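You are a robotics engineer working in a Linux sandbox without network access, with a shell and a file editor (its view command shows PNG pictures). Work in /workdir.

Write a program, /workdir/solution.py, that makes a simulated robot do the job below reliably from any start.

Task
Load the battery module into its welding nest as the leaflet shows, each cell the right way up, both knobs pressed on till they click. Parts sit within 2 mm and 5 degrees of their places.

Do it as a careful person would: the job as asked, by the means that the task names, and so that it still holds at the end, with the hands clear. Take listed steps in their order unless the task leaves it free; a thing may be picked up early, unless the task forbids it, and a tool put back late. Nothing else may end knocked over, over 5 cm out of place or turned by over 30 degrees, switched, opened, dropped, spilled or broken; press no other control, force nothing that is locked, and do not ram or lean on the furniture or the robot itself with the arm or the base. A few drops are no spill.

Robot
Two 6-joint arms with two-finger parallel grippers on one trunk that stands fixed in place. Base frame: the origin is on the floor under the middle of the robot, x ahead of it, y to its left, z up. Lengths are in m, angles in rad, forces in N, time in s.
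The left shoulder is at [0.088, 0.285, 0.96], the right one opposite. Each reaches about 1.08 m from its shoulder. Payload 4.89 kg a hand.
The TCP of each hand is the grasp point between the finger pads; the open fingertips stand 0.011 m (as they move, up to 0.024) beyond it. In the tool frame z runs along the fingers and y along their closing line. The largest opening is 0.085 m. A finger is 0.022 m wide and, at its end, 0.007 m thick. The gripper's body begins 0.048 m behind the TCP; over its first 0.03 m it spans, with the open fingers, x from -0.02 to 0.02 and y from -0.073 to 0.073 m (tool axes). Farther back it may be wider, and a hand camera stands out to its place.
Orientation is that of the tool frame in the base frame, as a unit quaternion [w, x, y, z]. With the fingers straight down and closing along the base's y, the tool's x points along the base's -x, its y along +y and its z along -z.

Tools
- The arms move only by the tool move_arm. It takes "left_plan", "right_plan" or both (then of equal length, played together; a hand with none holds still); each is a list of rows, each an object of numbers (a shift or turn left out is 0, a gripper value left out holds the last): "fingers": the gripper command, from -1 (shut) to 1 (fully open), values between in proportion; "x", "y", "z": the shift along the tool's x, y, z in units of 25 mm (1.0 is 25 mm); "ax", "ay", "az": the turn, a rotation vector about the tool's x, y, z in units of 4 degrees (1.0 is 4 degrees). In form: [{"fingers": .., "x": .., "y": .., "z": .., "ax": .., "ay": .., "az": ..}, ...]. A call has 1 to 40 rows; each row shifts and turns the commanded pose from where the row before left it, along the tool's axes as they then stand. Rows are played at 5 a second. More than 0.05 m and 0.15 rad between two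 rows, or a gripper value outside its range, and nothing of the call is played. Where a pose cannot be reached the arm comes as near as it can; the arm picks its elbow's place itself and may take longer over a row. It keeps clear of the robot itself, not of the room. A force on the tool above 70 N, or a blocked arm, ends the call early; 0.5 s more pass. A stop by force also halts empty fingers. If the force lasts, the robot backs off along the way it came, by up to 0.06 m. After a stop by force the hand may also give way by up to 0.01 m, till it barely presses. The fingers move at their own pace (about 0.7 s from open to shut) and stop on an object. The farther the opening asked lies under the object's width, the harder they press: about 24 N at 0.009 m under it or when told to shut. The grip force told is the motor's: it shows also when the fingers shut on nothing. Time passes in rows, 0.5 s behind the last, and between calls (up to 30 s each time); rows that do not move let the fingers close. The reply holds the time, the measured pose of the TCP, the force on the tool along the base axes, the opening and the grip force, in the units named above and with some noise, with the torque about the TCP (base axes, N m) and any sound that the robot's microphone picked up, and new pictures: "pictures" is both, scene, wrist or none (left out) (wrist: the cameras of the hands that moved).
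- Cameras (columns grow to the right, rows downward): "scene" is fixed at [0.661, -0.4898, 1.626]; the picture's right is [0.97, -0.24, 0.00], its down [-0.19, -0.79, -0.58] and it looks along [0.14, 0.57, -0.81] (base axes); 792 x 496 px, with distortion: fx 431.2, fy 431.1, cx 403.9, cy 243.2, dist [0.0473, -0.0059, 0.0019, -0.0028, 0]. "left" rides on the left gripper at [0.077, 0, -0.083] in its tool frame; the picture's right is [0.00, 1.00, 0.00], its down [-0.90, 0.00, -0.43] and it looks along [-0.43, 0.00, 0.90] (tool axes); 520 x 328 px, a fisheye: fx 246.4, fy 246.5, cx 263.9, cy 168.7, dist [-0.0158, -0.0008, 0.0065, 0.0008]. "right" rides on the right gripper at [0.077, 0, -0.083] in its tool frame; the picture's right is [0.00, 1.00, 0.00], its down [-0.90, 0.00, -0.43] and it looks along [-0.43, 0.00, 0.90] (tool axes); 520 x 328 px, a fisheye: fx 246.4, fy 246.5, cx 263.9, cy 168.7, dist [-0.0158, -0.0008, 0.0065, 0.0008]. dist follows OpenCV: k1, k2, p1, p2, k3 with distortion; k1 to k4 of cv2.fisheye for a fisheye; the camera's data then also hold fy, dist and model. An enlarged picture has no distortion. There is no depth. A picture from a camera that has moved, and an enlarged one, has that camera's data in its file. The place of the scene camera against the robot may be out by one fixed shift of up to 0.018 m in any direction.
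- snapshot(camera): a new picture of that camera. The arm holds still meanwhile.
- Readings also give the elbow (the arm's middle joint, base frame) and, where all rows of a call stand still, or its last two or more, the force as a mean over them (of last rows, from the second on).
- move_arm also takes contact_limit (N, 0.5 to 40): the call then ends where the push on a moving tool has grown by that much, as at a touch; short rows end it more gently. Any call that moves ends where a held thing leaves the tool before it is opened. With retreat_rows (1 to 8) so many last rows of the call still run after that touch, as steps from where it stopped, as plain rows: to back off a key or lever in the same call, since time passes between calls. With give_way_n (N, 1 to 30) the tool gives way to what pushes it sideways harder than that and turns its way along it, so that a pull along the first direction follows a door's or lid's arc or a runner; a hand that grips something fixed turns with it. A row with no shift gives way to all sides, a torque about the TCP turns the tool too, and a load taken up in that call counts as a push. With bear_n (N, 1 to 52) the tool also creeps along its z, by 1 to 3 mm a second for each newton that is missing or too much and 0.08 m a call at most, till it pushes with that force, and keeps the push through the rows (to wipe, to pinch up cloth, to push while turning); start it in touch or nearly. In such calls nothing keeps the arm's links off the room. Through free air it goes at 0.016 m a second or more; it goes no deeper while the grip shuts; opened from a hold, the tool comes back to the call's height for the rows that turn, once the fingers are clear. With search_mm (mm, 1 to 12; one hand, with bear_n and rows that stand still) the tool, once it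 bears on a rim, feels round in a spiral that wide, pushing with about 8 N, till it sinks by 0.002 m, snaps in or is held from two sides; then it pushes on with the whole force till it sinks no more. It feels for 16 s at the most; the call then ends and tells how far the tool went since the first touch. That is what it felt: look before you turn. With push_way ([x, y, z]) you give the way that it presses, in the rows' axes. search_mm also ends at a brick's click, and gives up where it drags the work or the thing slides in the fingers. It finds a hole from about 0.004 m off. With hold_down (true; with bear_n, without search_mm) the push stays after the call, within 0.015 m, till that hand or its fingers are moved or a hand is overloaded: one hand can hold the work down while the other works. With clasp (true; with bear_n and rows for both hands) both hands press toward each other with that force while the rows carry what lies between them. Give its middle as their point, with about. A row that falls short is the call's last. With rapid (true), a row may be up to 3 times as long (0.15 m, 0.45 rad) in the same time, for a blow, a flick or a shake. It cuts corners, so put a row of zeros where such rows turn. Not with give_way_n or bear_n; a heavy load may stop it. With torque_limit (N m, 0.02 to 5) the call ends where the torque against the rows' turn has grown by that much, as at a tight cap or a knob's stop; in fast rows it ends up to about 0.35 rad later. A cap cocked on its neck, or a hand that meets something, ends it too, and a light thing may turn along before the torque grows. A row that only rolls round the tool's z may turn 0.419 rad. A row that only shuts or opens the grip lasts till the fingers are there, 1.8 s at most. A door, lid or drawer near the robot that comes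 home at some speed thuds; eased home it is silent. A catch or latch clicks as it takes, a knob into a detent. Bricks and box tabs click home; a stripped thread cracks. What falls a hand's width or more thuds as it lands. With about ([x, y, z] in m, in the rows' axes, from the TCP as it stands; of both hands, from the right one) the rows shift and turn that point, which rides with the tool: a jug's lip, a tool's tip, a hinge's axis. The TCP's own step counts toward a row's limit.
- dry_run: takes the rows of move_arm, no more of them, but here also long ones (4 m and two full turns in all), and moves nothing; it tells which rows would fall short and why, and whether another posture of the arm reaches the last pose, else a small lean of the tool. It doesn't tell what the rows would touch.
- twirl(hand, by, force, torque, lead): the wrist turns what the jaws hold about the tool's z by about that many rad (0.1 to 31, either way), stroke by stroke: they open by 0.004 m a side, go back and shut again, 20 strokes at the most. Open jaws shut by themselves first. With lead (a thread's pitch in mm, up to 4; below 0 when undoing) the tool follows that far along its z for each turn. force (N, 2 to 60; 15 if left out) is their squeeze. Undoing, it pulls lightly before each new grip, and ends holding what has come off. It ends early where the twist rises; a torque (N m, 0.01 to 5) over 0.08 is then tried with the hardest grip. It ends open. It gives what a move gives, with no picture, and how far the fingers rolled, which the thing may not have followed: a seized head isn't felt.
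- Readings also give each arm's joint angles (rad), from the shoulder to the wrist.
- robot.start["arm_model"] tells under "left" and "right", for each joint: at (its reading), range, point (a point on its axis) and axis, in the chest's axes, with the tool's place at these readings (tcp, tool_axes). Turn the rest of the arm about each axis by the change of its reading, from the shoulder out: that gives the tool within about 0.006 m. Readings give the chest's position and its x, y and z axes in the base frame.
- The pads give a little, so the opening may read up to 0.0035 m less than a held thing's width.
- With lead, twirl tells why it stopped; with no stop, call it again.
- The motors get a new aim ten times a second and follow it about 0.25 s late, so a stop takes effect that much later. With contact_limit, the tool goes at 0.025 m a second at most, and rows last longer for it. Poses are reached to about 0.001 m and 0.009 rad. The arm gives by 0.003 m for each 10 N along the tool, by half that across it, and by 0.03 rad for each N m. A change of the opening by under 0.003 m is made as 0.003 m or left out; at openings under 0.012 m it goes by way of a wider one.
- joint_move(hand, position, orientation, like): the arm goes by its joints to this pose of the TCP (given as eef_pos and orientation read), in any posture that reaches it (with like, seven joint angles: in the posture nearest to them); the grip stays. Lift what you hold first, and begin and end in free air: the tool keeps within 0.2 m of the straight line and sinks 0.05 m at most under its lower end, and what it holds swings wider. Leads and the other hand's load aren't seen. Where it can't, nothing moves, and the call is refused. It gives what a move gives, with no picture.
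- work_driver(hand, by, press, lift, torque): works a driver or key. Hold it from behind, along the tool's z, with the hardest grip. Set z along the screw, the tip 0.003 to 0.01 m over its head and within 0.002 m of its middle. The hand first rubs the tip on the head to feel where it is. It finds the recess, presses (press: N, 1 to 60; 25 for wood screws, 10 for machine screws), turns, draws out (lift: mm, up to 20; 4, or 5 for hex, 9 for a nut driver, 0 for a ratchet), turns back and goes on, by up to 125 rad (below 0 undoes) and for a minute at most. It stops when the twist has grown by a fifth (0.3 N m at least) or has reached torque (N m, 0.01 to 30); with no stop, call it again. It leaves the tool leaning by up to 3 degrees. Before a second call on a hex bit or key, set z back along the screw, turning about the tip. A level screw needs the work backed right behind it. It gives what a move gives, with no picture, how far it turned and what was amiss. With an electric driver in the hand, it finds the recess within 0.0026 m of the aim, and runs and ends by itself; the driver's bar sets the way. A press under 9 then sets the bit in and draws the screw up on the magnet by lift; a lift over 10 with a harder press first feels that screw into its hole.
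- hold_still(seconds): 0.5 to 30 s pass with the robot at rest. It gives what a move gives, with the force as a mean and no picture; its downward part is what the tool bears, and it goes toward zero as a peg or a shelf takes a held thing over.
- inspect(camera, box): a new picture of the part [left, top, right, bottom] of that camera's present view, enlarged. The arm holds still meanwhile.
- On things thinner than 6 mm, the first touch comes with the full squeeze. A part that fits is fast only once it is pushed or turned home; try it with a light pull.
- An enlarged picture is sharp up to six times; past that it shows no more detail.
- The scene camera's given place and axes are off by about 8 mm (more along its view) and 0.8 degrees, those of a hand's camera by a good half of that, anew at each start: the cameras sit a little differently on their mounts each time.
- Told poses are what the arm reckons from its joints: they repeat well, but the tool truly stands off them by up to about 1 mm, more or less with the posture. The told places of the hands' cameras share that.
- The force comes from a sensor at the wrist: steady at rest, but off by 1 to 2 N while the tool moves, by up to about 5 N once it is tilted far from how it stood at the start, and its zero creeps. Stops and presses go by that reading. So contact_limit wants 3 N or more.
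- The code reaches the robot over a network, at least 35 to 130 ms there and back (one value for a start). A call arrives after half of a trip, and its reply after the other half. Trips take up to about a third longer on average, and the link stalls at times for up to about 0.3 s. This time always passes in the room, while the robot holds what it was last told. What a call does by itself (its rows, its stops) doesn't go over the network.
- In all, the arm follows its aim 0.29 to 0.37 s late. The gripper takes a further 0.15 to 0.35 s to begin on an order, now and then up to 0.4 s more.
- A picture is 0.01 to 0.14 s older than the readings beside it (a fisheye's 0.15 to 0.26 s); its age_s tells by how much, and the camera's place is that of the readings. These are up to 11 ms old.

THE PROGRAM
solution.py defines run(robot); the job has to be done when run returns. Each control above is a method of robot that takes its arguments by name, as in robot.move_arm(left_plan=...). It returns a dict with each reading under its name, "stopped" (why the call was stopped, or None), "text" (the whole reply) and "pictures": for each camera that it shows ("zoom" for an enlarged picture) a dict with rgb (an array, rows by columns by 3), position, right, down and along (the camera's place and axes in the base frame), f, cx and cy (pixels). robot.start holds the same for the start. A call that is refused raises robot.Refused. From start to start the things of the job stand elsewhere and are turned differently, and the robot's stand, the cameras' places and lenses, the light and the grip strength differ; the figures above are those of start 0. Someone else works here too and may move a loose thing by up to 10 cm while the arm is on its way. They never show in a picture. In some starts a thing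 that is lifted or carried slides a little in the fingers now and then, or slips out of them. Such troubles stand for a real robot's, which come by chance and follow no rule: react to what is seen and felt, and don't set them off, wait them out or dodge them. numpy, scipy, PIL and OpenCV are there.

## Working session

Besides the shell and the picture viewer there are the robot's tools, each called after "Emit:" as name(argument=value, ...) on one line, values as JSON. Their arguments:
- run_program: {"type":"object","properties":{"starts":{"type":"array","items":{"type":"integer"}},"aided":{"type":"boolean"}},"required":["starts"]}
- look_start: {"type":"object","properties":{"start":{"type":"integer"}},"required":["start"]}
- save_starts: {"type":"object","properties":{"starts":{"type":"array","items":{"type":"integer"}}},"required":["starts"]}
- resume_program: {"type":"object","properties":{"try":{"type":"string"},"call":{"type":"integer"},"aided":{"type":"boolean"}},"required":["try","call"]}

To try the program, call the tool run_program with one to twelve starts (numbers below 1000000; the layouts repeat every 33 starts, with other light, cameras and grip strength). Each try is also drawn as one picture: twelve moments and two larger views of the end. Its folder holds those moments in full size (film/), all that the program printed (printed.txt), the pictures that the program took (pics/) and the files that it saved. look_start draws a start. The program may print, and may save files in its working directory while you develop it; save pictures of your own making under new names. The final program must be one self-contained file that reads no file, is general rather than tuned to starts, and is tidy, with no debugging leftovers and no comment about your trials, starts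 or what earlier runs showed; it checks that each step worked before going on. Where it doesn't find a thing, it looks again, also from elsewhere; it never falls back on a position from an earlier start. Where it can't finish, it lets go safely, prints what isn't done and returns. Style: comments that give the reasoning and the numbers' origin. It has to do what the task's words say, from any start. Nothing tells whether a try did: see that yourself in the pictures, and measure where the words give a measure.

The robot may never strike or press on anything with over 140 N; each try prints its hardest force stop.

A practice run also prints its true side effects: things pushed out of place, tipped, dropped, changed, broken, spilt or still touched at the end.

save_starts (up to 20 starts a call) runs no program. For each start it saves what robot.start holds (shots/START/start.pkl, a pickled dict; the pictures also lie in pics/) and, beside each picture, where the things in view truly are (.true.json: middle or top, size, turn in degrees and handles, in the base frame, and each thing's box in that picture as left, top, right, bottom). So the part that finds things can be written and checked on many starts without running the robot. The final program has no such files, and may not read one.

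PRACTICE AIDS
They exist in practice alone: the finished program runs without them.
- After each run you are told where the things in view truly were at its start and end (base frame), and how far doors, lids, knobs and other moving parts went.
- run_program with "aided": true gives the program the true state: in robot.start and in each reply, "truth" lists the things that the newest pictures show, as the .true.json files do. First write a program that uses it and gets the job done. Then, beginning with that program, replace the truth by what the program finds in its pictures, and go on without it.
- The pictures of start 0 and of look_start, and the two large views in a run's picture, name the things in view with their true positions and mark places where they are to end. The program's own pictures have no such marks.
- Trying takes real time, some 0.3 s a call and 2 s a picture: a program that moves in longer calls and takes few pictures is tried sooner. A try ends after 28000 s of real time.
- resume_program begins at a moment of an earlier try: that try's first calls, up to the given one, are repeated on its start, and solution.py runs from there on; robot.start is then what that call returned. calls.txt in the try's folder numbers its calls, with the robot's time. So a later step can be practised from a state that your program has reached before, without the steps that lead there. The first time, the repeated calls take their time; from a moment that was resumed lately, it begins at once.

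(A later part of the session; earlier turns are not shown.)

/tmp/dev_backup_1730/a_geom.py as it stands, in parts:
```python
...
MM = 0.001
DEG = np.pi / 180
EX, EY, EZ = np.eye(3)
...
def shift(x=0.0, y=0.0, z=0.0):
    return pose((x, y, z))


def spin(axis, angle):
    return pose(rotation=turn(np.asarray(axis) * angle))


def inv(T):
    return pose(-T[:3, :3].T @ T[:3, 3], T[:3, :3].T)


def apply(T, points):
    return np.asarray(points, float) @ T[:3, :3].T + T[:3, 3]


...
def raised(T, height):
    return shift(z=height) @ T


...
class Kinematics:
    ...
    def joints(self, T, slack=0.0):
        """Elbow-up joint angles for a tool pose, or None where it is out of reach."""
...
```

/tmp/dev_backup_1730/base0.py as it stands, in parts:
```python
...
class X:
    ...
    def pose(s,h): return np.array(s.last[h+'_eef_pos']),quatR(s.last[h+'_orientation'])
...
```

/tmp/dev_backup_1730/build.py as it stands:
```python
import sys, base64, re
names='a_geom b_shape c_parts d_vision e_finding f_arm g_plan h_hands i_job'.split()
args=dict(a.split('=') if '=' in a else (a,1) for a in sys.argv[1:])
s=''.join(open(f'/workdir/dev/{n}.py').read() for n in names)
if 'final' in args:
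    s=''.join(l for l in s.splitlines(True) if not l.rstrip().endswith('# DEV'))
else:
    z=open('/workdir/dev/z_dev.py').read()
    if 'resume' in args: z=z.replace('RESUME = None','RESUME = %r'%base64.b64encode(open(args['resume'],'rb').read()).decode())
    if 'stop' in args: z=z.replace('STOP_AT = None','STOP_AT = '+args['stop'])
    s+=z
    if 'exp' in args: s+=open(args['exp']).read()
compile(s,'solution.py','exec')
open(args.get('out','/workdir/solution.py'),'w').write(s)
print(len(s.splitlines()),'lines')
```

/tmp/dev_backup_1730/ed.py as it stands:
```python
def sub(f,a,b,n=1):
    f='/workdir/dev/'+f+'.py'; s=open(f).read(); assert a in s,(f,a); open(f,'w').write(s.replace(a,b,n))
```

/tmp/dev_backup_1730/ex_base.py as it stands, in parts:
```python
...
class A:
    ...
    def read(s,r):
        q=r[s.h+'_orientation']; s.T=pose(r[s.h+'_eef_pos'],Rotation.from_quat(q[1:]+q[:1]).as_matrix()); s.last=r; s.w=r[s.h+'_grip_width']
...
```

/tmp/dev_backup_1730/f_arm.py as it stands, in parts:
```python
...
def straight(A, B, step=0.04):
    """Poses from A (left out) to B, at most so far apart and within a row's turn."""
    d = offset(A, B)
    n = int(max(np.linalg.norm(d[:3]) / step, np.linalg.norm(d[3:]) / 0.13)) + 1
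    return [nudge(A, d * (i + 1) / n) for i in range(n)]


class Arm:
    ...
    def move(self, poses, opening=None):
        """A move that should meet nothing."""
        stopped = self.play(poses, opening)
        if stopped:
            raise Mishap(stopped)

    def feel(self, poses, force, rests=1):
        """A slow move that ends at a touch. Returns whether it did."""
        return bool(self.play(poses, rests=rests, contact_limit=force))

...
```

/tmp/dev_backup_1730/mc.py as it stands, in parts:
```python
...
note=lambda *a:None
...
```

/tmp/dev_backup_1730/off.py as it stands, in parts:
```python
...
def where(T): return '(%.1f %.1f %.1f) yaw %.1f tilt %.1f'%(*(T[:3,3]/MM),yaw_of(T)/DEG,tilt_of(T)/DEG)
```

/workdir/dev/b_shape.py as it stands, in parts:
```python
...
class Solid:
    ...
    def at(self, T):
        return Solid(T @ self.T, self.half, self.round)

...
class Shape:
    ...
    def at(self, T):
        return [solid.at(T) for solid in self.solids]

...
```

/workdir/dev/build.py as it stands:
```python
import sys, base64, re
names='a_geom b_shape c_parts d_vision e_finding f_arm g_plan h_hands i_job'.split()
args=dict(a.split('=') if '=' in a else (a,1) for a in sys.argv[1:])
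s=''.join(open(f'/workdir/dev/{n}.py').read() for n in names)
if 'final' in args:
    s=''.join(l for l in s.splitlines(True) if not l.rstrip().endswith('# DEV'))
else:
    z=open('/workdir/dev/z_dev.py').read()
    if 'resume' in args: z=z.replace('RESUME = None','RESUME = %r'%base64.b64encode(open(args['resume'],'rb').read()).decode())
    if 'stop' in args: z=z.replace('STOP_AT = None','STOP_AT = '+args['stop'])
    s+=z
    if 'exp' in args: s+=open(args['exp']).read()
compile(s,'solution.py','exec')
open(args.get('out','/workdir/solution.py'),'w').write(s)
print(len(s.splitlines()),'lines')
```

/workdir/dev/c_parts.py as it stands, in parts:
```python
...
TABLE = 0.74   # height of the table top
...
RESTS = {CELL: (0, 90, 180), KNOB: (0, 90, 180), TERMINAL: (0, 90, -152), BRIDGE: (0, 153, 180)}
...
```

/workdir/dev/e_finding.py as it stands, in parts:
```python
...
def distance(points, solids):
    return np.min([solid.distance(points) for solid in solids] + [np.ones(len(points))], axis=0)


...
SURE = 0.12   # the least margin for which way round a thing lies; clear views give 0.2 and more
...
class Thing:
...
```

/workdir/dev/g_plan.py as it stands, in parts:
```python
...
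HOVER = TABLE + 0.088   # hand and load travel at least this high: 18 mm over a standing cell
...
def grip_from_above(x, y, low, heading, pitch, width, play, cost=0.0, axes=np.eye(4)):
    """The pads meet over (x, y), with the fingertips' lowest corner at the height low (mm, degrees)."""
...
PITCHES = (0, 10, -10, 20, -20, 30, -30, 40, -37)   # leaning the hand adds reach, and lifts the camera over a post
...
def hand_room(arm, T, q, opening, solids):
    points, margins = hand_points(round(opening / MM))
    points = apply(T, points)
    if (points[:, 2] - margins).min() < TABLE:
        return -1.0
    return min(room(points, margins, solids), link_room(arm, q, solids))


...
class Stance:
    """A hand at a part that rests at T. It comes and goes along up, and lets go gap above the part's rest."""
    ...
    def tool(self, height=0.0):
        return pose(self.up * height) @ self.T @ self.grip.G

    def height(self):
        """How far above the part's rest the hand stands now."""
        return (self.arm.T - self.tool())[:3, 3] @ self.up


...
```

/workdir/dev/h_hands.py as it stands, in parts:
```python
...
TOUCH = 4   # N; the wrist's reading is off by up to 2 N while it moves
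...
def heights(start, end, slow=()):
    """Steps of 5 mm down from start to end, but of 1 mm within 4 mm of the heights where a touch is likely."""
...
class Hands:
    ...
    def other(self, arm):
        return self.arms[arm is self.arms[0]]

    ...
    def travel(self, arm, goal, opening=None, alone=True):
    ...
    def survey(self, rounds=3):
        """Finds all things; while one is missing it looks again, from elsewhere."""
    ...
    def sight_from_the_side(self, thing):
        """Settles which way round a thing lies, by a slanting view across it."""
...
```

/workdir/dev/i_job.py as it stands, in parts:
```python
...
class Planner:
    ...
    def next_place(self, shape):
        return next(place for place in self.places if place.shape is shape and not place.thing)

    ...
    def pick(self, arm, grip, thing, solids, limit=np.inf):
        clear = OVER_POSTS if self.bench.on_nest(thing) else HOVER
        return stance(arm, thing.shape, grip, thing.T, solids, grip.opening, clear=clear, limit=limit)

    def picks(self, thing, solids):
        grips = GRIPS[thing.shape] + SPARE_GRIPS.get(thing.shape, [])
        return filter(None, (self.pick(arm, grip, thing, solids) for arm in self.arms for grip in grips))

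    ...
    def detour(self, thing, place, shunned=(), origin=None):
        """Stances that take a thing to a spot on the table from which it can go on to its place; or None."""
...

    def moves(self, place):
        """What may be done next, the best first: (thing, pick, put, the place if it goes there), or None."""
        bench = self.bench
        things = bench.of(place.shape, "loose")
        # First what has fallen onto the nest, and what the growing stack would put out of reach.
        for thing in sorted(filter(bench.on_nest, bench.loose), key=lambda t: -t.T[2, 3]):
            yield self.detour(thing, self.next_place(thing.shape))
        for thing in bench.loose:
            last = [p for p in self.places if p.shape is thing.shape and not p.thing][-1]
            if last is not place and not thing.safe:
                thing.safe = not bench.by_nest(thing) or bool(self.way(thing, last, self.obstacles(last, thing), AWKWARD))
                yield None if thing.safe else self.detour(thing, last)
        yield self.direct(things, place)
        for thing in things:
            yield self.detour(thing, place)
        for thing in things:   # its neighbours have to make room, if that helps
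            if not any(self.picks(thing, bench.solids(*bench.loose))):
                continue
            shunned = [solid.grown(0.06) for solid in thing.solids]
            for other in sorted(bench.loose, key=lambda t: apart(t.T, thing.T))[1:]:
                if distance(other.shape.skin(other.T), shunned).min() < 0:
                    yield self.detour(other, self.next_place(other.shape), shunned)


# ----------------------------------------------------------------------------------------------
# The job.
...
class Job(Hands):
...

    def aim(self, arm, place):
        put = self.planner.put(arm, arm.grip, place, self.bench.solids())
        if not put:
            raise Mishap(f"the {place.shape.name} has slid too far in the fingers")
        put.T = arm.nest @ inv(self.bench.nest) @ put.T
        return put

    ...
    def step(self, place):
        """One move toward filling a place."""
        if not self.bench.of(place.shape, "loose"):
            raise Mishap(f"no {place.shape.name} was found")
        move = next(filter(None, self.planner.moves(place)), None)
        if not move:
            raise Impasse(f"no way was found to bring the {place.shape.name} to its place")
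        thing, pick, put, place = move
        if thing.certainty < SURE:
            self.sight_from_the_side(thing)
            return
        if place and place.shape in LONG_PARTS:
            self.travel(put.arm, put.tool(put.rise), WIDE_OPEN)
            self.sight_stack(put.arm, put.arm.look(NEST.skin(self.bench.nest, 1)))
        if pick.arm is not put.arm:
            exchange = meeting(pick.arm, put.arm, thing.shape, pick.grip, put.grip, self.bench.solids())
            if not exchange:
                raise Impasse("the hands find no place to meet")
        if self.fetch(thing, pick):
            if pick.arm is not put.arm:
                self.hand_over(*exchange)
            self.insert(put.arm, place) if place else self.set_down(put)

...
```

```bash
cd /workdir; cat runs/025_start70/log.txt; ls runs/025_start70 runs/025_start70/*/ | head -50; cat dev/e_finding.py
```

```text
 501 c388 t0 === checkpoint terminal bus bar
 505 c389 t813    l 12r  (518.9 448.9 1078.9) err [1.1 -1.1 1.1 | 0.23 0.11 -0.23] F [0.5, 0.3, 0.5] M [-0.04, 0.05, -0.01] w 85.3 0.1  
 507 c390 t817    r 14r  (732.8 -68.0 896.0) err [0.1 -1.8 0.8 | 0.40 0.23 -0.03] F [-2.7, 0.5, 0.2] M [-0.09, -0.36, -0.2] w 84.8 0.1  
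 509 c391 t817 fit side terminal bus bar score 0.87 merit 0.87 n 75 moved [2.5 0.3 7.5 | -0.44 -153.34 -0.13] err [1.2 0.2 0.6 | 0.86 0.89 1.34] (751.9 -22.4 747.5) yaw -115.5 tilt 153.3 pics [391]
 509 c391 t817 certainty inf
 509 c391 t817 === checkpoint terminal bus bar
 510 c391 t817 IMPASSE no way was found to bring the terminal bus bar to its place
 513 c392 t823    r 14r  (519.8 -451.2 1079.0) err [0.2 -1.2 1.0 | -0.11 0.11 -0.11] F [-0.9, 0.4, 0.3] M [-0.03, -0.14, 0.01] w 85.3 0.1  
 513 c393 t824    l 2r  (520.2 449.2 1080.0) err [-0.2 -0.8 0.0 | 0.00 -0.34 0.23] F [0.7, 0.5, 0.1] M [-0.07, 0.1, -0.02] w 85.3 0.1  
runs/025_start70:
calls.txt
film
film.png
fits
log.txt
meta
pics
printed.txt
solution.py

runs/025_start70/film/:
00_0s.png
01_23s.png
02_60s.png
03_107s.png
04_153s.png
05_202s.png
06_253s.png
07_318s.png
08_399s.png
09_557s.png
10_695s.png
11_824s.png

runs/025_start70/fits/:
0391_side.jpg

runs/025_start70/meta/:
0388.state
0391.pkl
0391.state
0391_side.fit

runs/025_start70/pics/:
435_zoom.json
435_zoom.png
439_zoom.json
439_zoom.png


# ----------------------------------------------------------------------------------------------
# Finding things: a colour pattern on a chart of the table proposes places, the edges confirm them.
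# ----------------------------------------------------------------------------------------------

GRID = 2 * MM
CHART_X, CHART_Y = np.arange(0.5, 1.22, GRID), np.arange(-0.74, 0.74, GRID)   # as far as the arms reach


def tints(colours):
    """How surely (0 to 1) each colour is one of the job's. Shares of the sum don't mind shadows."""
    r, g, b = np.moveaxis(colours / (colours.sum(axis=-1, keepdims=True) + 0.1), -1, 0)
    red = ramp(r + b - 2 * g, 0.18, 0.32) * ramp(r - b, 0.1, 0.2)
    blue = ramp(b - r, 0.12, 0.24)
    return {"red": red, "blue": blue, "cell": np.maximum(red, blue), "warm": ramp(r - b, 0.1, 0.22) * (1 - red), "green": ramp(2 * g - r - b, 0.12, 0.28),
            "dark": ramp(colours.max(axis=-1), 0.58, 0.42),
            "black": ramp(colours.max(axis=-1), 0.34, 0.2)}


def evidence(picture, tint):
    if tint == "shade":   # darker than its surroundings: holes, and the shadow line at the foot of a grey thing
        grey = picture.image.max(axis=2)
        return ramp(1 - grey / (cv2.GaussianBlur(grey, (0, 0), 7) + 0.02), 0.02, 0.2)
    return tints(picture.image)[tint]


def chart(pictures, tint, level, screens=()):
    """A tint at one height over the table (rows y, columns x), and where it was seen at all."""
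    x, y = np.meshgrid(np.float32(CHART_X), np.float32(CHART_Y))
    total, weight = np.zeros((2,) + x.shape, np.float32)
    plane = np.array([[GRID, 0, CHART_X[0]], [0, GRID, CHART_Y[0]], [0, 0, level], [0, 0, 1]])
    for p in pictures:
        H = np.array([[p.focal, 0, p.centre[0]], [0, p.focal, p.centre[1]], [0, 0, 1]]) @ (inv(p.T) @ plane)[:3]
        free, shown = (cv2.warpPerspective(image, H, x.shape[::-1], flags=cv2.INTER_LINEAR | cv2.WARP_INVERSE_MAP)
                       for image in (p.free(screens, level), cv2.blur(evidence(p, tint), (3, 3))))
        slant = ((x - p.eye[0]) ** 2 + (y - p.eye[1]) ** 2) / (p.eye[2] - level) ** 2
        w = free / (0.3 + slant) ** 2   # steep views weigh most
        total += w * shown
        weight += w
    return total / (weight + 1e-3), weight > 0.1


def table_top(pictures):
    """Which of the chart is table, and where its front edge is: the floor around it is dark."""
    floor = chart(pictures, "dark", TABLE)[0]
    columns = (floor[np.abs(CHART_Y) < 0.3].mean(axis=0) > 0.45) & (CHART_X < 0.7)
    front = CHART_X[columns].max(initial=CHART_X[0]) + GRID
    rows = floor[:, (CHART_X > front) & (CHART_X < front + 0.35)].mean(axis=1) > 0.7
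    return np.outer(~rows, CHART_X > front), front


def spot(x, y):
    return block(x, y, (-50, 50))


def dot(x, y, radius):
    return drum(x, y, radius, (-50, 50))


def distance(points, solids):
    return np.min([solid.distance(points) for solid in solids] + [np.ones(len(points))], axis=0)


def overlaps(shape, T, solids):
    """Whether the upper half of a thing would lie inside other things (the foot of a cell may: in the tray)."""
    body = shape.solids[0].at(T)
    points = body.grown(-min(3 * MM, body.half.min() / 2)).skin(8 * MM)
    return (distance(points[points[:, 2] >= body.T[2, 3] - 1e-6], solids) < 0).mean() > 0.12


def confirm(shape, guess, pictures, spread, screens, tries=4):
    """The better fit of those in the two pictures that show the place best."""
    points = apply(guess, shape.edges[:, :3])
    merit = np.array([p.visible(points, screens).mean() ** 2 / np.linalg.norm(p.eye - guess[:3, 3]) for p in pictures])
    return max((search(shape, guess, [pictures[i]], spread, 5.5 * MM, screens, tries)
                for i in np.argsort(-merit)[:2] if merit[i] >= 0.3 * merit.max()), key=lambda f: f.merit)


class Pattern:
    """How a resting thing looks from above: spots of a tint at some height, with a rim that lacks the tint."""

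    def __init__(self, shape, tint, level, spots, turns, rests=(np.eye(4),), spread=(4, 1, 0.3, 4), tries=4):
        self.shape, self.tint, self.level, self.spots = shape, tint, level * MM, spots
        self.turns, self.rests, self.spread, self.tries = np.asarray(turns) * DEG, rests, spread, tries
        self.size = int(max(np.linalg.norm(s.T[:2, 3]) + np.linalg.norm(s.half[:2]) for s in spots) / GRID) + 4

    def template(self, yaw):
        x, y = np.meshgrid(*[np.arange(-self.size, self.size + 1) * GRID] * 2)
        points = apply(spin(EZ, -yaw), np.c_[x.ravel(), y.ravel(), 0 * x.ravel()])
        d = distance(points, self.spots).reshape(x.shape) / GRID
        on = np.clip(0.5 - d, 0, 1)
        rim = np.clip(3.5 - d, 0, 1) - on
        return np.float32(on / on.sum() - rim / rim.sum())

    def proposals(self, pictures, screens, area, ground):
        """Poses on a ground of this height where the pattern shows, the clearest first."""
        shown, seen = chart(pictures, self.tint, ground + self.level, screens)
        # What is wider than 80 mm both ways is the floor or other furniture, not a part.
        wide = cv2.morphologyEx(np.maximum(shown, ~seen), cv2.MORPH_OPEN, np.ones((41, 41), np.uint8))
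        shown = np.maximum(shown - wide, 0) * area
        scores = np.array([cv2.filter2D(shown, -1, self.template(a), borderType=cv2.BORDER_CONSTANT) for a in self.turns])
        best, which = scores.max(axis=0), scores.argmax(axis=0)
        while best.max() > 0.15:
            row, column = np.unravel_index(best.argmax(), best.shape)
            yield flat(CHART_X[column], CHART_Y[row], ground, self.turns[which[row, column]])
            cv2.circle(best, (int(column), int(row)), self.size // 2 + 1, 0, -1)

    def find(self, pictures, known, wanted, area, ground=TABLE):
        """The best fits, up to so many, that overlap neither each other nor the known solids."""
        found, fits = [], []
        for guess in itertools.islice(self.proposals(pictures, known, area, ground), wanted + 5):
            fits += [confirm(self.shape, guess @ rest, pictures, doubt(*self.spread, rest[2, :3]), known, self.tries)
                     for rest in self.rests]
            found, taken = [], list(known)
            for fit in sorted(fits, key=lambda f: -f.merit):
                if len(found) < wanted and fit.score > 0.55 and fit.merit > 0.4 and not overlaps(self.shape, fit.T, taken):
                    found.append(fit)
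                    taken += self.shape.at(fit.T)
            if sum(f.merit > 0.72 for f in found) == wanted:
                break
        return found


def rests(shape, tilt, ways=1):
    """Poses of a tipped thing that faces so many ways."""
    return [spin(EZ, 2 * np.pi * i / ways) @ tipped(shape, tilt) for i in range(ways)]


HALF_TURN, QUARTER_TURN, FACING_ROBOT = np.arange(-180, 0, 4), np.arange(0, 90, 6), np.arange(-130, -49, 2)
LONG_PART, SQUARE, HALF_SQUARE = [spot((-92, 92), (-28, 28))], [spot((-24, 24), (-24, 24))], [spot((-11, 11), (-24, 24))]
# Long parts lie on the table, on the 10 mm rails, or aslant on both.
LOW_OR_HIGH, LEANING = [np.eye(4), shift(z=10 * MM)], (7, 6, 8, 4)
# Large things come first: what they cover is no longer taken for something small of the same colour.
# The later patterns of a kind, for one that has fallen, are tried only while one is missing.
PATTERNS = [
    Pattern(NEST, "red", 15, [spot((x - 10, x + 10), (-7, 7)) for x in COLUMNS[::2]], FACING_ROBOT,
            [shift(0, 39 * MM, NEST_THICKNESS)]),
    Pattern(LEAFLET, "red", 18, [spot((x - 7, x + 7), (-5, 5)) for x in (-37.4, 0, 37.4)], FACING_ROBOT,
            [shift(-100 * MM, -8 * MM, 3 * MM) @ spin(EX, 60.5 * DEG)], (5, 3, 2, 3)),
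    Pattern(PLATE, "green", 12, LONG_PART, HALF_TURN, LOW_OR_HIGH, LEANING, 10),
    Pattern(UPPER, "warm", 20, LONG_PART, HALF_TURN, LOW_OR_HIGH, LEANING, 10),
    Pattern(LOWER, "dark", 24, LONG_PART, HALF_TURN, LOW_OR_HIGH, LEANING, 16),
    Pattern(MASK, "shade", 20, [dot(x, y, 4) for x, y in POCKETS + [(x, 0) for x in POSTS]], HALF_TURN, spread=(5, 4, 3, 5)),
    Pattern(CELL, "red", 67, [dot(0, 0, 11)], [0], spread=(5, 1, 1, 1)),
    Pattern(CELL, "cell", 11, [spot((-35, 35), (-10.5, 10.5))], HALF_TURN, rests(CELL, 90, 2), (5, 6, 10, 4), 10),
    Pattern(CELL, "red", 67, [dot(0, 0, 11)], [0], spread=(5, 2, 3, 1), tries=10),
    Pattern(CELL, "blue", 67, [dot(0, 0, 11)], [0], rests(CELL, 180), (5, 2, 3, 1), 10),
    Pattern(BRIDGE, "warm", 2, SQUARE, QUARTER_TURN),
    Pattern(BRIDGE, "warm", 11, SQUARE, QUARTER_TURN, rests(BRIDGE, 180) + rests(BRIDGE, 153, 4), (4, 2, 4, 5)),
    Pattern(TERMINAL, "warm", 2, HALF_SQUARE, HALF_TURN, rests(TERMINAL, 0, 2)),
    Pattern(TERMINAL, "warm", 7, HALF_SQUARE, HALF_TURN, rests(TERMINAL, -152, 2) + rests(TERMINAL, 90, 2), (5, 2, 4, 5)),
    Pattern(KNOB, "black", 14, [dot(0, 0, 11.5)], [0], spread=(5, 1, 1, 1)),
    Pattern(KNOB, "black", 11, [dot(0, 0, 12.5)], [0], rests(KNOB, 90, 8), (4, 1, 2, 12)),
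]
# The tray and the rails are screwed down with the nest, so they are looked for beside it.
BESIDE_NEST = {TRAY: flat(-0.275, 0.02, -NEST_THICKNESS), RAILS: flat(0.27, -0.005, -NEST_THICKNESS, np.pi / 2)}
NUMBERS = {CELL: 10, BRIDGE: 2, KNOB: 2}   # of all else there is one
SURE = 0.12   # the least margin for which way round a thing lies; clear views give 0.2 and more


def clarity(shape, T, pictures, screens):
    """How clearly the pictures show the shape's faint edges (walls, ridge) where this pose puts them."""
    edges = shape.edges[shape.edges[:, 15] == 3]
    points, across = apply(T, edges[:, :3]), edges[:, 6:9] @ T[:3, :3].T
    contrasts = []
    for picture in pictures:
        seen = picture.visible(points, screens)
        if seen.mean() > 0.5:
            u = picture.pixels(points[seen])
            normal = unit(picture.pixels(points[seen] + 1e-4 * across[seen]) - u)
            profile = picture.sample(u[:, None] + np.linspace(-2, 2, 5)[None, :, None] * normal[:, None])
            change = np.linalg.norm(profile.max(axis=1) - profile.min(axis=1), axis=1)
            contrasts.append(np.median(change / profile.sum(axis=2).mean(axis=1)))
    return np.mean(contrasts) if contrasts else 0.0


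def overhang(shape, T, pictures, screens):
    """Whether copper shows (+) or not (-) where this pose has the terminal's tab stand out past its foot."""
    foot, tab = shape.at(T)
    points = Solid(tab.T, np.maximum(tab.half - 1.5 * MM, 0)).skin(2 * MM)
    total = 0.0
    for picture in pictures:
        beyond = picture.eye + 1.5 * (points - picture.eye)
        seen = picture.visible(points, screens) & ~foot.grown(np.array([1.2, 1.2, 0]) * MM).hides(picture.eye, beyond)
        if seen.any():
            total += (tints(picture.colours(points[seen]))["warm"] - 0.5).sum() / len(points)
    return total


def bore(shape, T, pictures, screens):
    """Whether a dark hole shows (+) or not (-) where this pose has the knob's bore."""
    hole, rim = (apply(T, np.c_[circle(0, 0, radius * MM)[0], np.zeros(20)]) for radius in (2.5, 7))
    shades = [np.median(p.colours(hole)) / np.median(p.colours(rim)) for p in pictures
              if unit(T[:3, 3] - p.eye) @ T[:3, 2] > 0.35 and p.visible(rim, screens).all()]
    return 0.6 - np.mean(shades) if shades else 0.0   # the bore is a tenth as bright as its rim


def which_way(fit, pictures, screens):
    """The fit's pose or its twin, and by what margin the pictures prefer it."""
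    shape, picture = fit.shape, fit.sets[0].picture
    if shape.twin is None or shape in BARS and tilt_of(fit.T) > 20 * DEG:   # a fallen bar shows that by its tilt
        return fit.T, np.inf
    poses = [fit.T, Fit(shape, fit.T @ shape.twin, [picture], doubt(2, 0.3, 0.3, 2), 2 * MM, screens).T]
    scores = [{TERMINAL: overhang, KNOB: bore}.get(shape, clarity)(shape, T, pictures, screens) for T in poses]
    return poses[np.argmax(scores)], abs(scores[0] - scores[1])


def fits_at_rest(shape, T, picture, screens):
    """Fits for all the ways in which a small thing can rest where the picture shows the pose T."""
    eye, middle = picture.eye, shape.middle(T)
    column = np.linspace(np.r_[middle[:2], TABLE], middle, 60)
    ground = column[distance(column, screens) < 0, 2].max(initial=TABLE)
    for tilt in RESTS[shape]:
        for yaw in range(0, 360 // (1 if tilt % 180 else len(shape.turns)), 30):
            rest = flat(0, 0, ground, yaw * DEG) @ tipped(shape, tilt)
            x, y, _ = eye + (middle - eye) * (shape.middle(rest)[2] - eye[2]) / (middle[2] - eye[2])
            yield Fit(shape, shift(x, y) @ rest, [picture], doubt(5, 2, 2, 15, rest[2, :3]), 8 * MM, screens)


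class Thing:
    def __init__(self, shape, T, state):
        self.shape, self.T = shape, T
        self.state = state   # fixed, loose, held or placed
        self.safe = False   # known to be within reach when its turn comes
        self.certainty = np.inf   # how clearly it was seen which way round it lies

    @property
    def solids(self):
        return self.shape.at(self.T)

    @property
    def spread(self):
        """How far off a close look may find it. A thing that stands level on the table has its height from that."""
        level = abs(self.T[2, 2]) > np.cos((0.5 if self.shape in LONG_PARTS else 3.5) * DEG)
        return doubt(4, 0.7, 0.3, 4) if level and self.shape.skin(self.T, 1)[:, 2].min() < TABLE + 3 * MM else doubt(4, 3, 3, 3)

    def matches(self, T, place, angle):
        """Whether the outline at T is this thing's, whichever way round it lies."""
        twins = [np.eye(4)] if self.shape.twin is None else [np.eye(4), self.shape.twin]
        steps = [offset(self.T @ turned @ twin, T) for turned in self.shape.turns for twin in twins]
        return any(np.linalg.norm(step[:3]) < place and np.linalg.norm(step[3:]) < angle for step in steps)


def locate(thing, picture, screens):
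    """The best fit near where a thing was last seen. A small thing that has fallen may rest another way than it seemed to."""
    fit = search(thing.shape, thing.T, [picture], thing.spread, 5.5 * MM, screens)
    if fit.score < 0.9 and thing.shape in RESTS:
        other = max(fits_at_rest(thing.shape, thing.T, picture, screens), key=lambda f: f.merit)
        if other.score > 0.6 and other.merit > fit.merit + 0.1:
            return other
    return fit


class Bench:
    """All that is known to be on the table."""

    def __init__(self):
        self.things, self.front = [], CHART_X[0]

    def of(self, shape, *states):
        return [t for t in self.things if t.shape is shape and (not states or t.state in states)]

    @property
    def nest(self):
        return self.of(NEST)[0].T

    @property
    def loose(self):
        return [t for t in self.things if t.state == "loose"]

    def on_nest(self, thing):
        """Whether a thing lies where the module is built."""
        return block((-100, 100), (-36, 36), (-2, 200)).at(self.nest).distance(thing.shape.skin(thing.T)).min() < 0

    def by_nest(self, thing):
        """Whether a thing is so near that the stack may be in the hand's way."""
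        return NEST.solids[0].at(self.nest).distance(thing.shape.skin(thing.T)).min() < 0.14

    def solids(self, *but):
        return [solid for t in self.things if t.state != "held" and t not in but for solid in t.solids]

    def stack(self):
        """The nest with the long parts that are in it, as one shape."""
        stack = Shape("stack")
        for t in self.of(NEST) + [t for t in self.things if t.state == "placed" and t.shape in LONG_PARTS]:
            stack.include(t.shape, (inv(self.nest) @ t.T)[2, 3])
        return stack

    def missing(self, shape):
        return NUMBERS.get(shape, 1) - len(self.of(shape))

    @property
    def incomplete(self):
        return any(self.missing(pattern.shape) for pattern in PATTERNS)

    def take_stock(self, pictures):
        """Finds all loose things anew, and the fixtures that aren't known yet."""
        table, self.front = table_top(pictures)
        before, self.things = self.loose, [t for t in self.things if t.state != "loose"]
        for pattern in PATTERNS:
            if pattern.shape is CELL and self.of(NEST):   # the long parts that cover the rails are known by now
                self.find_beside_nest(pictures)
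            self.find(pattern, pictures, table, TABLE)
        if self.of(NEST):
            on_nest = np.hypot(CHART_X - self.nest[0, 3], (CHART_Y[:, None] - self.nest[1, 3]) / 2) < 0.07
            # What has fallen may lie on the nest, tray and flat parts, or on the lower frame, cells or mask in the nest.
            for ground, area in ((16, table), (39, on_nest), (89, on_nest), (110, on_nest)):
                for pattern in PATTERNS[2:]:
                    self.find(pattern, pictures, area, TABLE + ground * MM)
        for thing in self.loose:
            self.settle(thing, pictures)
            for old in before:   # of a thing that hasn't moved, it may be known already which way round it lies
                if old.certainty > thing.certainty and old.shape is thing.shape and old.matches(thing.T, 6 * MM, 6 * DEG):
                    thing.T, thing.certainty = old.T, old.certainty

    def settle(self, thing, pictures):
        """A long part with nothing under it lies flat on the table, which one view alone hardly shows."""
        level, others = flat(*thing.T[:2, 3], TABLE, yaw_of(thing.T)), self.solids(thing)
        if thing.shape in LONG_PARTS and tilt_of(thing.T) < 10 * DEG and distance(thing.shape.skin(level), others).min() > 0:
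            free, flush = (confirm(thing.shape, T, pictures, spread, others, 0)
                           for T, spread in ((thing.T, thing.spread), (level, doubt(4, 0.7, 0.2, 3))))
            if flush.score > free.score - 0.12:
                thing.T = flush.T

    def find(self, pattern, pictures, area, ground):
        shape, known = pattern.shape, self.solids()
        for fit in pattern.find(pictures, known, self.missing(shape), area, ground) if self.missing(shape) else ():
            if distance(shape.skin(fit.T), [nest.solids[0] for nest in self.of(NEST)]).min() < -4 * MM:
                continue   # it can't be inside the nest's plate, so it stands on it and is found at that height
            thing = Thing(shape, fit.T, "fixed" if shape in (NEST, LEAFLET) else "loose")
            thing.T, thing.certainty = which_way(fit, pictures, known)
            self.things.append(thing)
            note("found", shape.name, where(thing.T), "score %.2f merit %.2f sure %.2f" % (fit.score, fit.merit, thing.certainty))   # DEV

    def find_beside_nest(self, pictures):
        for shape, place in BESIDE_NEST.items():
            if self.missing(shape):
                fit = confirm(shape, self.nest @ place, pictures, doubt(4, 0.5, 0.1, 1), self.solids())
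                if fit.score > 0.4:
                    self.things.append(Thing(shape, fit.T, "fixed"))
                    note("found", shape.name, where(fit.T), "score %.2f merit %.2f" % (fit.score, fit.merit))   # DEV
```

```bash
cd /workdir; cat dev/lab.py; cat dev/fake.py; cat dev/mc2.py
```

```text
# offline helpers on run folders
exec(open('/workdir/dev/fake.py').read().split("if __name__")[0])
import glob, re
from PIL import Image
def R(r): return glob.glob('/workdir/runs/%03d_*'%r)[0] if isinstance(r,int) else glob.glob('/workdir/runs/'+r+'*')[0]
def pic(r,n,mount=None,white=0):
    d=pickle.load(open(R(r)+'/meta/%04d.pkl'%n,'rb')); d['rgb']=cv2.imdecode(np.frombuffer(d['jpg'],np.uint8),1)
    f=R(r)+'/pics/%03d_zoom.png'%n
    if os.path.exists(f):
        a=np.array(Image.open(f).convert('RGB'))
        if a.shape==d['rgb'].shape and np.abs(a.astype(float)-d['rgb']).mean()<5: d['rgb']=a
    w=d['width']; sc=[s.at(d['tool']).grown(1.2*MM) for s in finger_solids(w)+linkage_solids(w)+PALM]
    p=Picture(d,d['tool'],d['mount'] if mount is None else mount,sc,d['white'] if white==0 else white); p.number=n; p.d=d; return p
def fitrec(r,n,label): 
    d=pickle.load(open(R(r)+'/meta/%04d_%s.fit'%(n,label),'rb')); d['shape']=_SHAPES.get(d['shape']); return d
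def overlay(p,items,scale=1,screens=(),gamma=0.7):
    im=np.clip(np.maximum(p.image,0)**gamma*200,0,255).astype(np.uint8)
    im=cv2.resize(im,None,fx=scale,fy=scale,interpolation=cv2.INTER_CUBIC) if scale!=1 else im.copy()
    for shape,T in items:
        m=Matches(p,shape,T,0.7*MM,screens)
        if not m.count: continue
        u=p.pixels(apply(T,m.point)); ok=m.found&(np.abs(m.miss(T))<0.3*MM+0.5*m.pixel)
        for a,o in zip(u,ok): cv2.circle(im,tuple(int(round(v*16)) for v in (a+0.5)*scale-0.5),18,(0,255,0) if o else (255,0,255),-1,cv2.LINE_AA,4)
    return im
def crop(p,shape,T,size=400,screens=(),pad=1.25,draw=True):
    u=p.pixels(shape.skin(T,1)); c=(u.min(0)+u.max(0))/2; h=(u.max(0)-u.min(0)).max()/2*pad; k=size/2/h
    im=overlay(p,[(shape,T)]*draw,k,screens); M=np.float32([[1,0,size/2-c[0]*k],[0,1,size/2-c[1]*k]]); return cv2.warpAffine(im,M,(size,size))
def show(ims,cols,out='/workdir/view/a.png'):
    h=max(i.shape[0] for i in ims);w=max(i.shape[1] for i in ims)
    W=np.zeros((h*((len(ims)+cols-1)//cols),w*cols,3),np.uint8)
    for k,i in enumerate(ims): W[(k//cols)*h:(k//cols)*h+i.shape[0],(k%cols)*w:(k%cols)*w+i.shape[1]]=i
    Image.fromarray(W).save(out)
def surveys(r):
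    """lists of picture numbers that precede each take_stock"""
    L=open(R(r)+'/log.txt').read(); ends=sorted({int(c) for c in re.findall(r' c(\d+) t\d+ found',L)})
    ns=sorted(int(os.path.basename(f)[:4]) for f in glob.glob(R(r)+'/meta/*.pkl'))
    return [[n for n in ns if n<=e][-8:] for e in ends]
# offline: a Job on saved things, with a robot that only integrates rows
import sys, os, pickle, time
os.makedirs('/tmp/off',exist_ok=True); os.chdir('/tmp/off')
for f in 'a_geom b_shape c_parts d_vision e_finding f_arm g_plan h_hands i_job z_dev'.split(): exec(compile(open(f'/workdir/dev/{f}.py').read(),f,'exec'))
np.set_printoptions(precision=2,suppress=True,linewidth=160)
class Fake:
    Refused=RuntimeError
    def __init__(s,n=2): s.start=pickle.load(open(f'/workdir/shots/{n}/start.pkl','rb'))
def job_for(n):
    j=Job(Fake(n)); j.bench.front=0.586
    j.bench.things=[Thing(_SHAPES[a],T,s) for a,T,s in pickle.load(open(f'/workdir/dev/things{n}.pkl','rb'))]
    j.places=places([1,0,1,0,1])
    for a in j.arms: a.T=a.home; a.nest=j.bench.nest
    return j
def job_from(path):
    j=Job(Fake()); restore(j,pickle.load(open(path,'rb')))
    return j
def dry(j,verbose=True):
    out=[]
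    for p in j.places:
        for k in range(9):
            if p.thing: break
            t=time.time()
            if not j.bench.of(p.shape,'loose'): out.append(p.name+' MISSING'); p.thing=True; break
            m=next(filter(None,j.planner.moves(p)),None)
            if not m:
                out.append(p.name+' NO WAY '+where(j.bench.of(p.shape,'loose')[0].T)); th=j.bench.of(p.shape,'loose')[0]; th.T=j.bench.nest@p.T; th.state='placed'; p.thing=th; break
            thing,a,b,pl=m; st=[a,b]
            line=' || '.join(s.arm.name[0]+' '+grip_text(s)[(0 if i==0 or a.arm is not b.arm else grip_text(s).index('head')):] for i,s in enumerate(st))+' %.1fs'%(time.time()-t)
            if not pl: out.append('DETOUR %s at %s: %s -> %s %s'%(thing.shape.name,p.name,where(thing.T),where(b.T),line)); thing.T=b.T; continue
            if verbose or a.cost+b.cost+a.grip.cost>5.5: out.append(p.name[:14].ljust(14)+' '+line)
            if a.arm is not b.arm:
                e=meeting(a.arm,b.arm,p.shape,a.grip,b.grip,j.bench.solids())
                if not e: out.append('   NO MEETING '+p.name)
            thing.T=j.bench.nest@p.T; thing.state='placed'; p.thing=thing
        else: out.append(p.name+' LOOP')
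    print('\n'.join(out)); return out
if __name__=='__main__' and sys.argv[0].endswith('fake.py'):
    for n in sys.argv[1:]: print('==',n); t=time.time(); dry(job_for(int(n)) if n.isdigit() else job_from('/workdir/'+n),False); print('%.0fs'%(time.time()-t))
# offline Monte Carlo: a small part has fallen at its turn and lies tipped; how many moves bring it to its place?
exec(open('/workdir/dev/mc.py').read().split("def mc(")[0])
def upto(n,index):
    j=job_n(n)
    for p in j.places[:index]:
        th=j.bench.of(p.shape,'loose')[0]; th.T=j.bench.nest@p.T; th.state='placed'; p.thing=th
    return j
def case(n,index,tilt,rng):
    j=upto(n,index); p=j.places[index]; thing=j.bench.of(p.shape,'loose')[0]; T0=thing.T
    for t in j.bench.things: t.safe=True
    for _ in range(99):
        a=rng.uniform()**3; c=(1-a)*T0[:2,3]+a*j.bench.nest[:2,3]+rng.normal(0,0.03,2)
        T=flat(*c,TABLE,rng.uniform(0,7))@tipped(p.shape,tilt); pts=p.shape.skin(T,.005)
        if pts[:,0].min()>j.bench.front+.01 and distance(pts,j.bench.solids(thing)).min()>.002: break
    thing.T=T; t=time.time(); log=[]
    keep=[x for x in j.bench.of(p.shape,'loose') if x is not thing]
    for x in keep: x.state='fixed'
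    for k in range(6):
        m=next(filter(None,j.planner.moves(p)),None)
        if not m: log.append('NO WAY'); break
        th,a,b,pl=m
        if pl: break
        log.append('%s%d>%d@%d'%('' if th is thing else th.shape.name[:4],round(np.arcsin(a.tool()[2,0])/DEG),round(np.arcsin(b.tool()[2,0])/DEG),round(tilt_of(b.T)/DEG))); th.T=toppled(th.shape,b.T)
    else: log.append('LOOP')
    bad=log[-1:] in (['NO WAY'],['LOOP'])
    if bad or VERBOSE: print(n,p.shape.name[:6],tilt,*log,'%.0fs'%(time.time()-t),(where(T)+' nest '+where(inv(j.bench.nest)@T))*bad,flush=True)
    return bad,len(log),time.time()-t
VERBOSE='-v' in sys.argv
if sys.argv[0].endswith('mc2.py'):
    res={}
    for n in [int(a) for a in sys.argv[1:] if a!='-v']:
        rng=np.random.default_rng(n)
        for index,tilts in ((13,(90,-152)),(14,(153,180)),(17,(90,180))):
            for tilt in tilts: res.setdefault((index,tilt),[]).append(case(n,index,tilt,rng))
    for k,v in res.items(): print(k,len(v),np.mean(v,axis=0).round(2))
```

View /workdir/runs/025_start70/fits/0391_side.jpg

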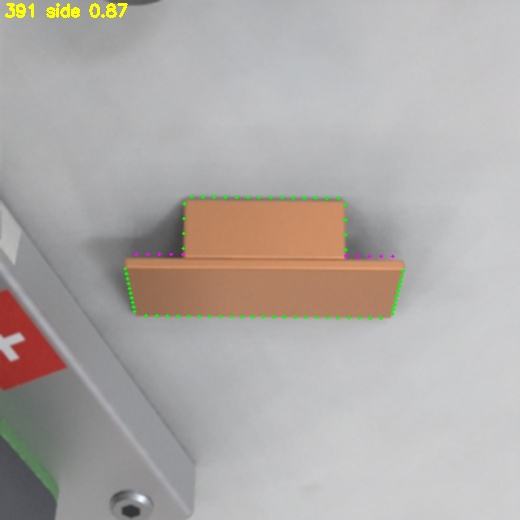

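```bash
cd /workdir; cp -r dev /tmp/dev_backup_1830; cat dev/ed.py; cat dev/mc.py; python3 - <<'EOF'
exec(open('dev/ed.py').read())
sub('i_job','''    def moves(self, place):
''','''    def shove(self, thing):
        """Stances for pushing a small thing into the open with shut fingers, where they have no room round it; or None."""
        bench, shape = self.bench, thing.shape
        solids, skin, middle = bench.solids(thing), shape.skin(thing.T), shape.middle(thing.T)
        ground = skin[:, 2].min()
        if shape not in RESTS or skin[:, 2].max() > ground + 0.03:   # a standing cell would fall over
            return None
        for length, azimuth in itertools.product((0.04, 0.07, 0.11, 0.16), sorted(range(0, 360, 15), key=lambda a: abs(a - 180))):
            along = spin(EZ, azimuth * DEG)[:3, 0]
            path = [pose(along * s) for s in np.linspace(0, length, 12)]
            end = apply(path[-1], skin)
            if (distance(end, solids).min() < 0.025 or end[:, 0].min() < bench.front + 0.03
                    or any(distance(apply(raised(P, 2 * MM), skin), solids).min() < 0 for P in path[1:])):
                continue
            x, y, _ = (middle + along * (((skin - middle) @ along).min() - 0.017)) / MM   # 4 mm clear of the shut fingers
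            for pitch, heading, arm in itertools.product(PITCHES, (90, -90, 0, 180), self.arms):
                grip = grip_from_above(x, y, ground / MM + 1.5, azimuth + heading, pitch, 0, 0, axes=inv(thing.T))
                steps = ((P, arm.model.joints(P @ thing.T @ grip.G)) for P in [shift(z=HOVER - TABLE), *path])
                if all(q is not None and hand_room(arm, P @ thing.T @ grip.G, q, 0, solids + shape.at(P @ thing.T)) > 0 for P, q in steps):
                    if any(self.picks(Thing(shape, path[-1] @ thing.T, "loose"), solids)):
                        return (thing, *(Stance(arm, grip, P @ thing.T, 0, 0, EZ, HOVER - TABLE) for P in (path[0], path[-1])), None)
                    break
        return None

    def moves(self, place):
''')
sub('i_job','''                    yield self.detour(other, self.next_place(other.shape), shunned)
''','''                    yield self.detour(other, self.next_place(other.shape), shunned)
        for thing in things:
            yield self.shove(thing)
''')
sub('i_job','''            yield self.detour(thing, self.next_place(thing.shape))
''','''            yield self.detour(thing, self.next_place(thing.shape)) or self.shove(thing)
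''')
sub('i_job','''    def aim(self, arm, place):
''','''    def push(self, start, end):
        arm = start.arm
        note("shove", where(start.T), "to", where(end.T), arm.name)   # DEV
        self.travel(arm, start.tool(start.rise), 0)
        arm.feel([start.tool(h) for h in heights(start.rise, 0, [0])], TOUCH)
        if start.height() < 3 * MM:
            arm.feel(straight(arm.T, end.tool(start.height()), 5 * MM), 2 * TOUCH)
        arm.move(straight(arm.T, raised(arm.T, start.rise - start.height()), 0.015))
        self.survey(1)

    def aim(self, arm, place):
''')
sub('i_job','''        if thing.certainty < SURE:
            self.sight_from_the_side(thing)
            return
''','''        if thing.certainty < SURE:
            return self.sight_from_the_side(thing)
        if pick.grip.width == 0:
            return self.push(pick, put)
''')
EOF
export OPENBLAS_NUM_THREADS=1; time python3 dev/fake.py runs/025_start70/meta/0391.state
```

```text
def sub(f,a,b,n=1):
    f='/workdir/dev/'+f+'.py'; s=open(f).read(); assert a in s,(f,a); open(f,'w').write(s.replace(a,b,n))
# offline Monte Carlo: a thing is moved by up to 10 cm at its turn; is there a way?
exec(open('/workdir/dev/lab.py').read())
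note=lambda *a:None
def job_n(n):
    j=Job(Fake()); things,j.bench.front=pickle.load(open('/workdir/dev/bench/%d.pkl'%n,'rb'))
    j.bench.things=[Thing(_SHAPES[a],T,s) for a,T,s,c in things]; j.places=places([1,0,1,0,1])
    for a in j.arms: a.T=a.home; a.nest=j.bench.nest
    return j
def mc(n,rng,k=3):
    j=job_n(n); res=[]
    for p in j.places:
        for _ in range(9):
            if p.thing: break
            m=next(filter(None,j.planner.moves(p)),None)
            if not m: print(n,'NO WAY',p.name); return res
            thing,a,b,pl=m; T0=thing.T
            for _ in range(k if thing.shape is not CELL else 1):
                for _ in range(50):
                    r,an=rng.uniform(.04,.1),rng.uniform(0,2*np.pi)
                    T=flat(T0[0,3]+r*np.cos(an),T0[1,3]+r*np.sin(an),TABLE,yaw_of(T0)+rng.uniform(-.5,.5)); pts=thing.shape.skin(T,.005)
                    if pts[:,0].min()>j.bench.front+.01 and distance(pts,j.bench.solids(thing)).min()>.012: break
                else: continue
                thing.T=T; t=time.time(); keep=[x.safe for x in j.bench.things]
                others=[x for x in j.bench.of(thing.shape,'loose') if x is not thing]
                last=[q for q in j.places if q.shape is thing.shape and not q.thing][0]
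                ok=bool(j.planner.direct([thing],last) or j.planner.detour(thing,last))
                if not ok and any(j.planner.picks(thing,j.bench.solids(*j.bench.loose))): ok='neighbours'
                res.append(ok)
                if ok is not True: print(n,ok,thing.shape.name,'at',p.name,where(T),'nest',where(inv(j.bench.nest)@T),'%.0fs'%(time.time()-t),flush=True)
                thing.T=T0
            if not pl: thing.T=b.T; continue
            thing.T=j.bench.nest@p.T; thing.state='placed'; p.thing=thing
    return res
if sys.argv[0].endswith('mc.py'):
    res=[]
    for n in map(int,sys.argv[1:]): res+=mc(n,np.random.default_rng(n))
    print(len(res),res.count(False),res.count('neighbours'))
== runs/025_start70/meta/0391.state
DETOUR terminal bus bar at terminal bus bar: (751.9 -22.4 747.5) yaw -115.5 tilt 153.3 -> (731.9 12.3 747.5) yaw -115.5 tilt 153.3 r G(33 -33 -5) pitch -10 heading -150 open 12 gap 0.0 cost 0.16+0.00 || r heading -150 open 12 gap 0.0 cost 0.16+0.00 4.0s
DETOUR terminal bus bar at terminal bus bar: (731.9 12.3 747.5) yaw -115.5 tilt 153.3 -> (733.2 -29.9 749.0) yaw 179.9 tilt 55.0 r G(18 0 -7) pitch 54 heading 64 open 60 gap 0.0 cost 0.45+0.62 || r heading 180 open 60 gap 6.0 cost 0.45+0.92 0.8s
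DETOUR terminal bus bar at terminal bus bar: (733.2 -29.9 749.0) yaw 179.9 tilt 55.0 -> (693.2 -29.9 749.0) yaw 179.9 tilt 55.0 r G(-1 -0 30) pitch 0 heading 180 open 12 gap 0.0 cost 0.00+0.00 || r heading 180 open 12 gap 0.0 cost 0.00+0.00 0.7s
middle bridge  r G(-3 0 28) pitch 10 heading 27 open 56 gap 0.0 cost 2.16+3.49 || r heading 90 open 56 gap 1.5 cost 2.16+0.91 0.1s
7s
real	0m7.461s
user	0m7.104s
sys	0m0.122s
```

```bash
cd /workdir; sed -i 's/thing.T=b.T; continue/thing.T=toppled(thing.shape,b.T); continue/' dev/fake.py; export OPENBLAS_NUM_THREADS=1; time python3 dev/fake.py runs/025_start70/meta/0391.state; python3 dev/build.py resume=runs/022_start70/meta/0388.state; (time python3 dev/mc2.py $(ls dev/bench | sed 's/.pkl//' | sort -n | head -14) > /tmp/mc2.out 2>&1 &) 
```

```text
== runs/025_start70/meta/0391.state
DETOUR terminal bus bar at terminal bus bar: (751.9 -22.4 747.5) yaw -115.5 tilt 153.3 -> (731.9 12.3 747.5) yaw -115.5 tilt 153.3 r G(33 -33 -5) pitch -10 heading -150 open 12 gap 0.0 cost 0.16+0.00 || r heading -150 open 12 gap 0.0 cost 0.16+0.00 4.6s
DETOUR terminal bus bar at terminal bus bar: (731.9 12.3 747.5) yaw -115.5 tilt 153.3 -> (733.2 -29.9 749.0) yaw 179.9 tilt 55.0 r G(18 0 -7) pitch 54 heading 64 open 60 gap 0.0 cost 0.45+0.62 || r heading 180 open 60 gap 6.0 cost 0.45+0.92 1.0s
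middle bridge  r G(-3 0 28) pitch 10 heading 27 open 56 gap 0.0 cost 2.16+3.49 || r heading 90 open 56 gap 1.5 cost 2.16+0.91 0.1s
7s
2329 lines
real	0m7.599s
user	0m7.469s
sys	0m0.046s
```

Emit:
resume_program(try="022_start70", call=388)

```text
start 70: the program ran to its end; ended at 979 s after 74 calls; force stops 0; side effects: none; picture: runs/026_start70/film.png
truly, at the start (base frame, m): insulating plate middle [0.746, -0.36, 0.752], turned -92.0 degrees; lower cell frame middle [1.069, -0.354, 0.769], turned 61.0 degrees; upper cell frame middle [0.901, -0.342, 0.758], turned -94.0 degrees; battery cell middle [0.828, 0.289, 0.775], turned -90.0 degrees; battery cell middle [0.923, 0.246, 0.775], turned -151.0 degrees; battery cell middle [0.828, 0.237, 0.775], turned -90.0 degrees; battery cell middle [0.882, 0.237, 0.775], turned -90.0 degrees; battery cell middle [0.828, 0.185, 0.775], turned -90.0 degrees; battery cell middle [0.882, 0.185, 0.775], turned -90.0 degrees; battery cell middle [0.828, 0.133, 0.775], turned -90.0 degrees; battery cell middle [0.882, 0.133, 0.775], turned -90.0 degrees; battery cell middle [0.85, 0.031, 0.775], turned -161.0 degrees; battery cell middle [0.882, 0.081, 0.775], turned -90.0 degrees; bridge bus bar middle [0.921, -0.098, 0.746], turned 27.0 degrees; bridge bus bar middle [0.725, 0.112, 0.746], turned -132.0 degrees; terminal bus bar middle [0.728, -0.037, 0.746], turned 22.0 degrees
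truly, at the end (base frame, m): insulating plate middle [0.835, -0.09, 0.757], turned -90.0 degrees; lower cell frame middle [0.835, -0.09, 0.788], turned 90.0 degrees; upper cell frame middle [0.835, -0.09, 0.825], turned -90.0 degrees; battery cell middle [0.848, -0.064, 0.794], turned 8.0 degrees; battery cell middle [0.822, -0.116, 0.794], turned -100.0 degrees; battery cell middle [0.848, -0.116, 0.794], turned -15.0 degrees; battery cell middle [0.822, -0.064, 0.794], turned -10.0 degrees; battery cell middle [0.822, -0.038, 0.794], turned -40.0 degrees; battery cell middle [0.822, -0.09, 0.794], turned -114.0 degrees; battery cell middle [0.848, -0.09, 0.794], turned -45.0 degrees; battery cell middle [0.822, -0.142, 0.794], turned -99.0 degrees; battery cell middle [0.848, -0.038, 0.794], turned -131.0 degrees; battery cell middle [0.848, -0.142, 0.794], turned 165.0 degrees; bridge bus bar middle [0.921, -0.098, 0.746], turned 27.0 degrees; bridge bus bar middle [0.835, -0.051, 0.835], turned 90.0 degrees; terminal bus bar middle [0.835, -0.143, 0.835], turned -90.0 degrees
Stopped: no way was found to bring the bridge bus bar to its place. Not done: middle bridge bus bar, welding mask, left knob, right knob.
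```

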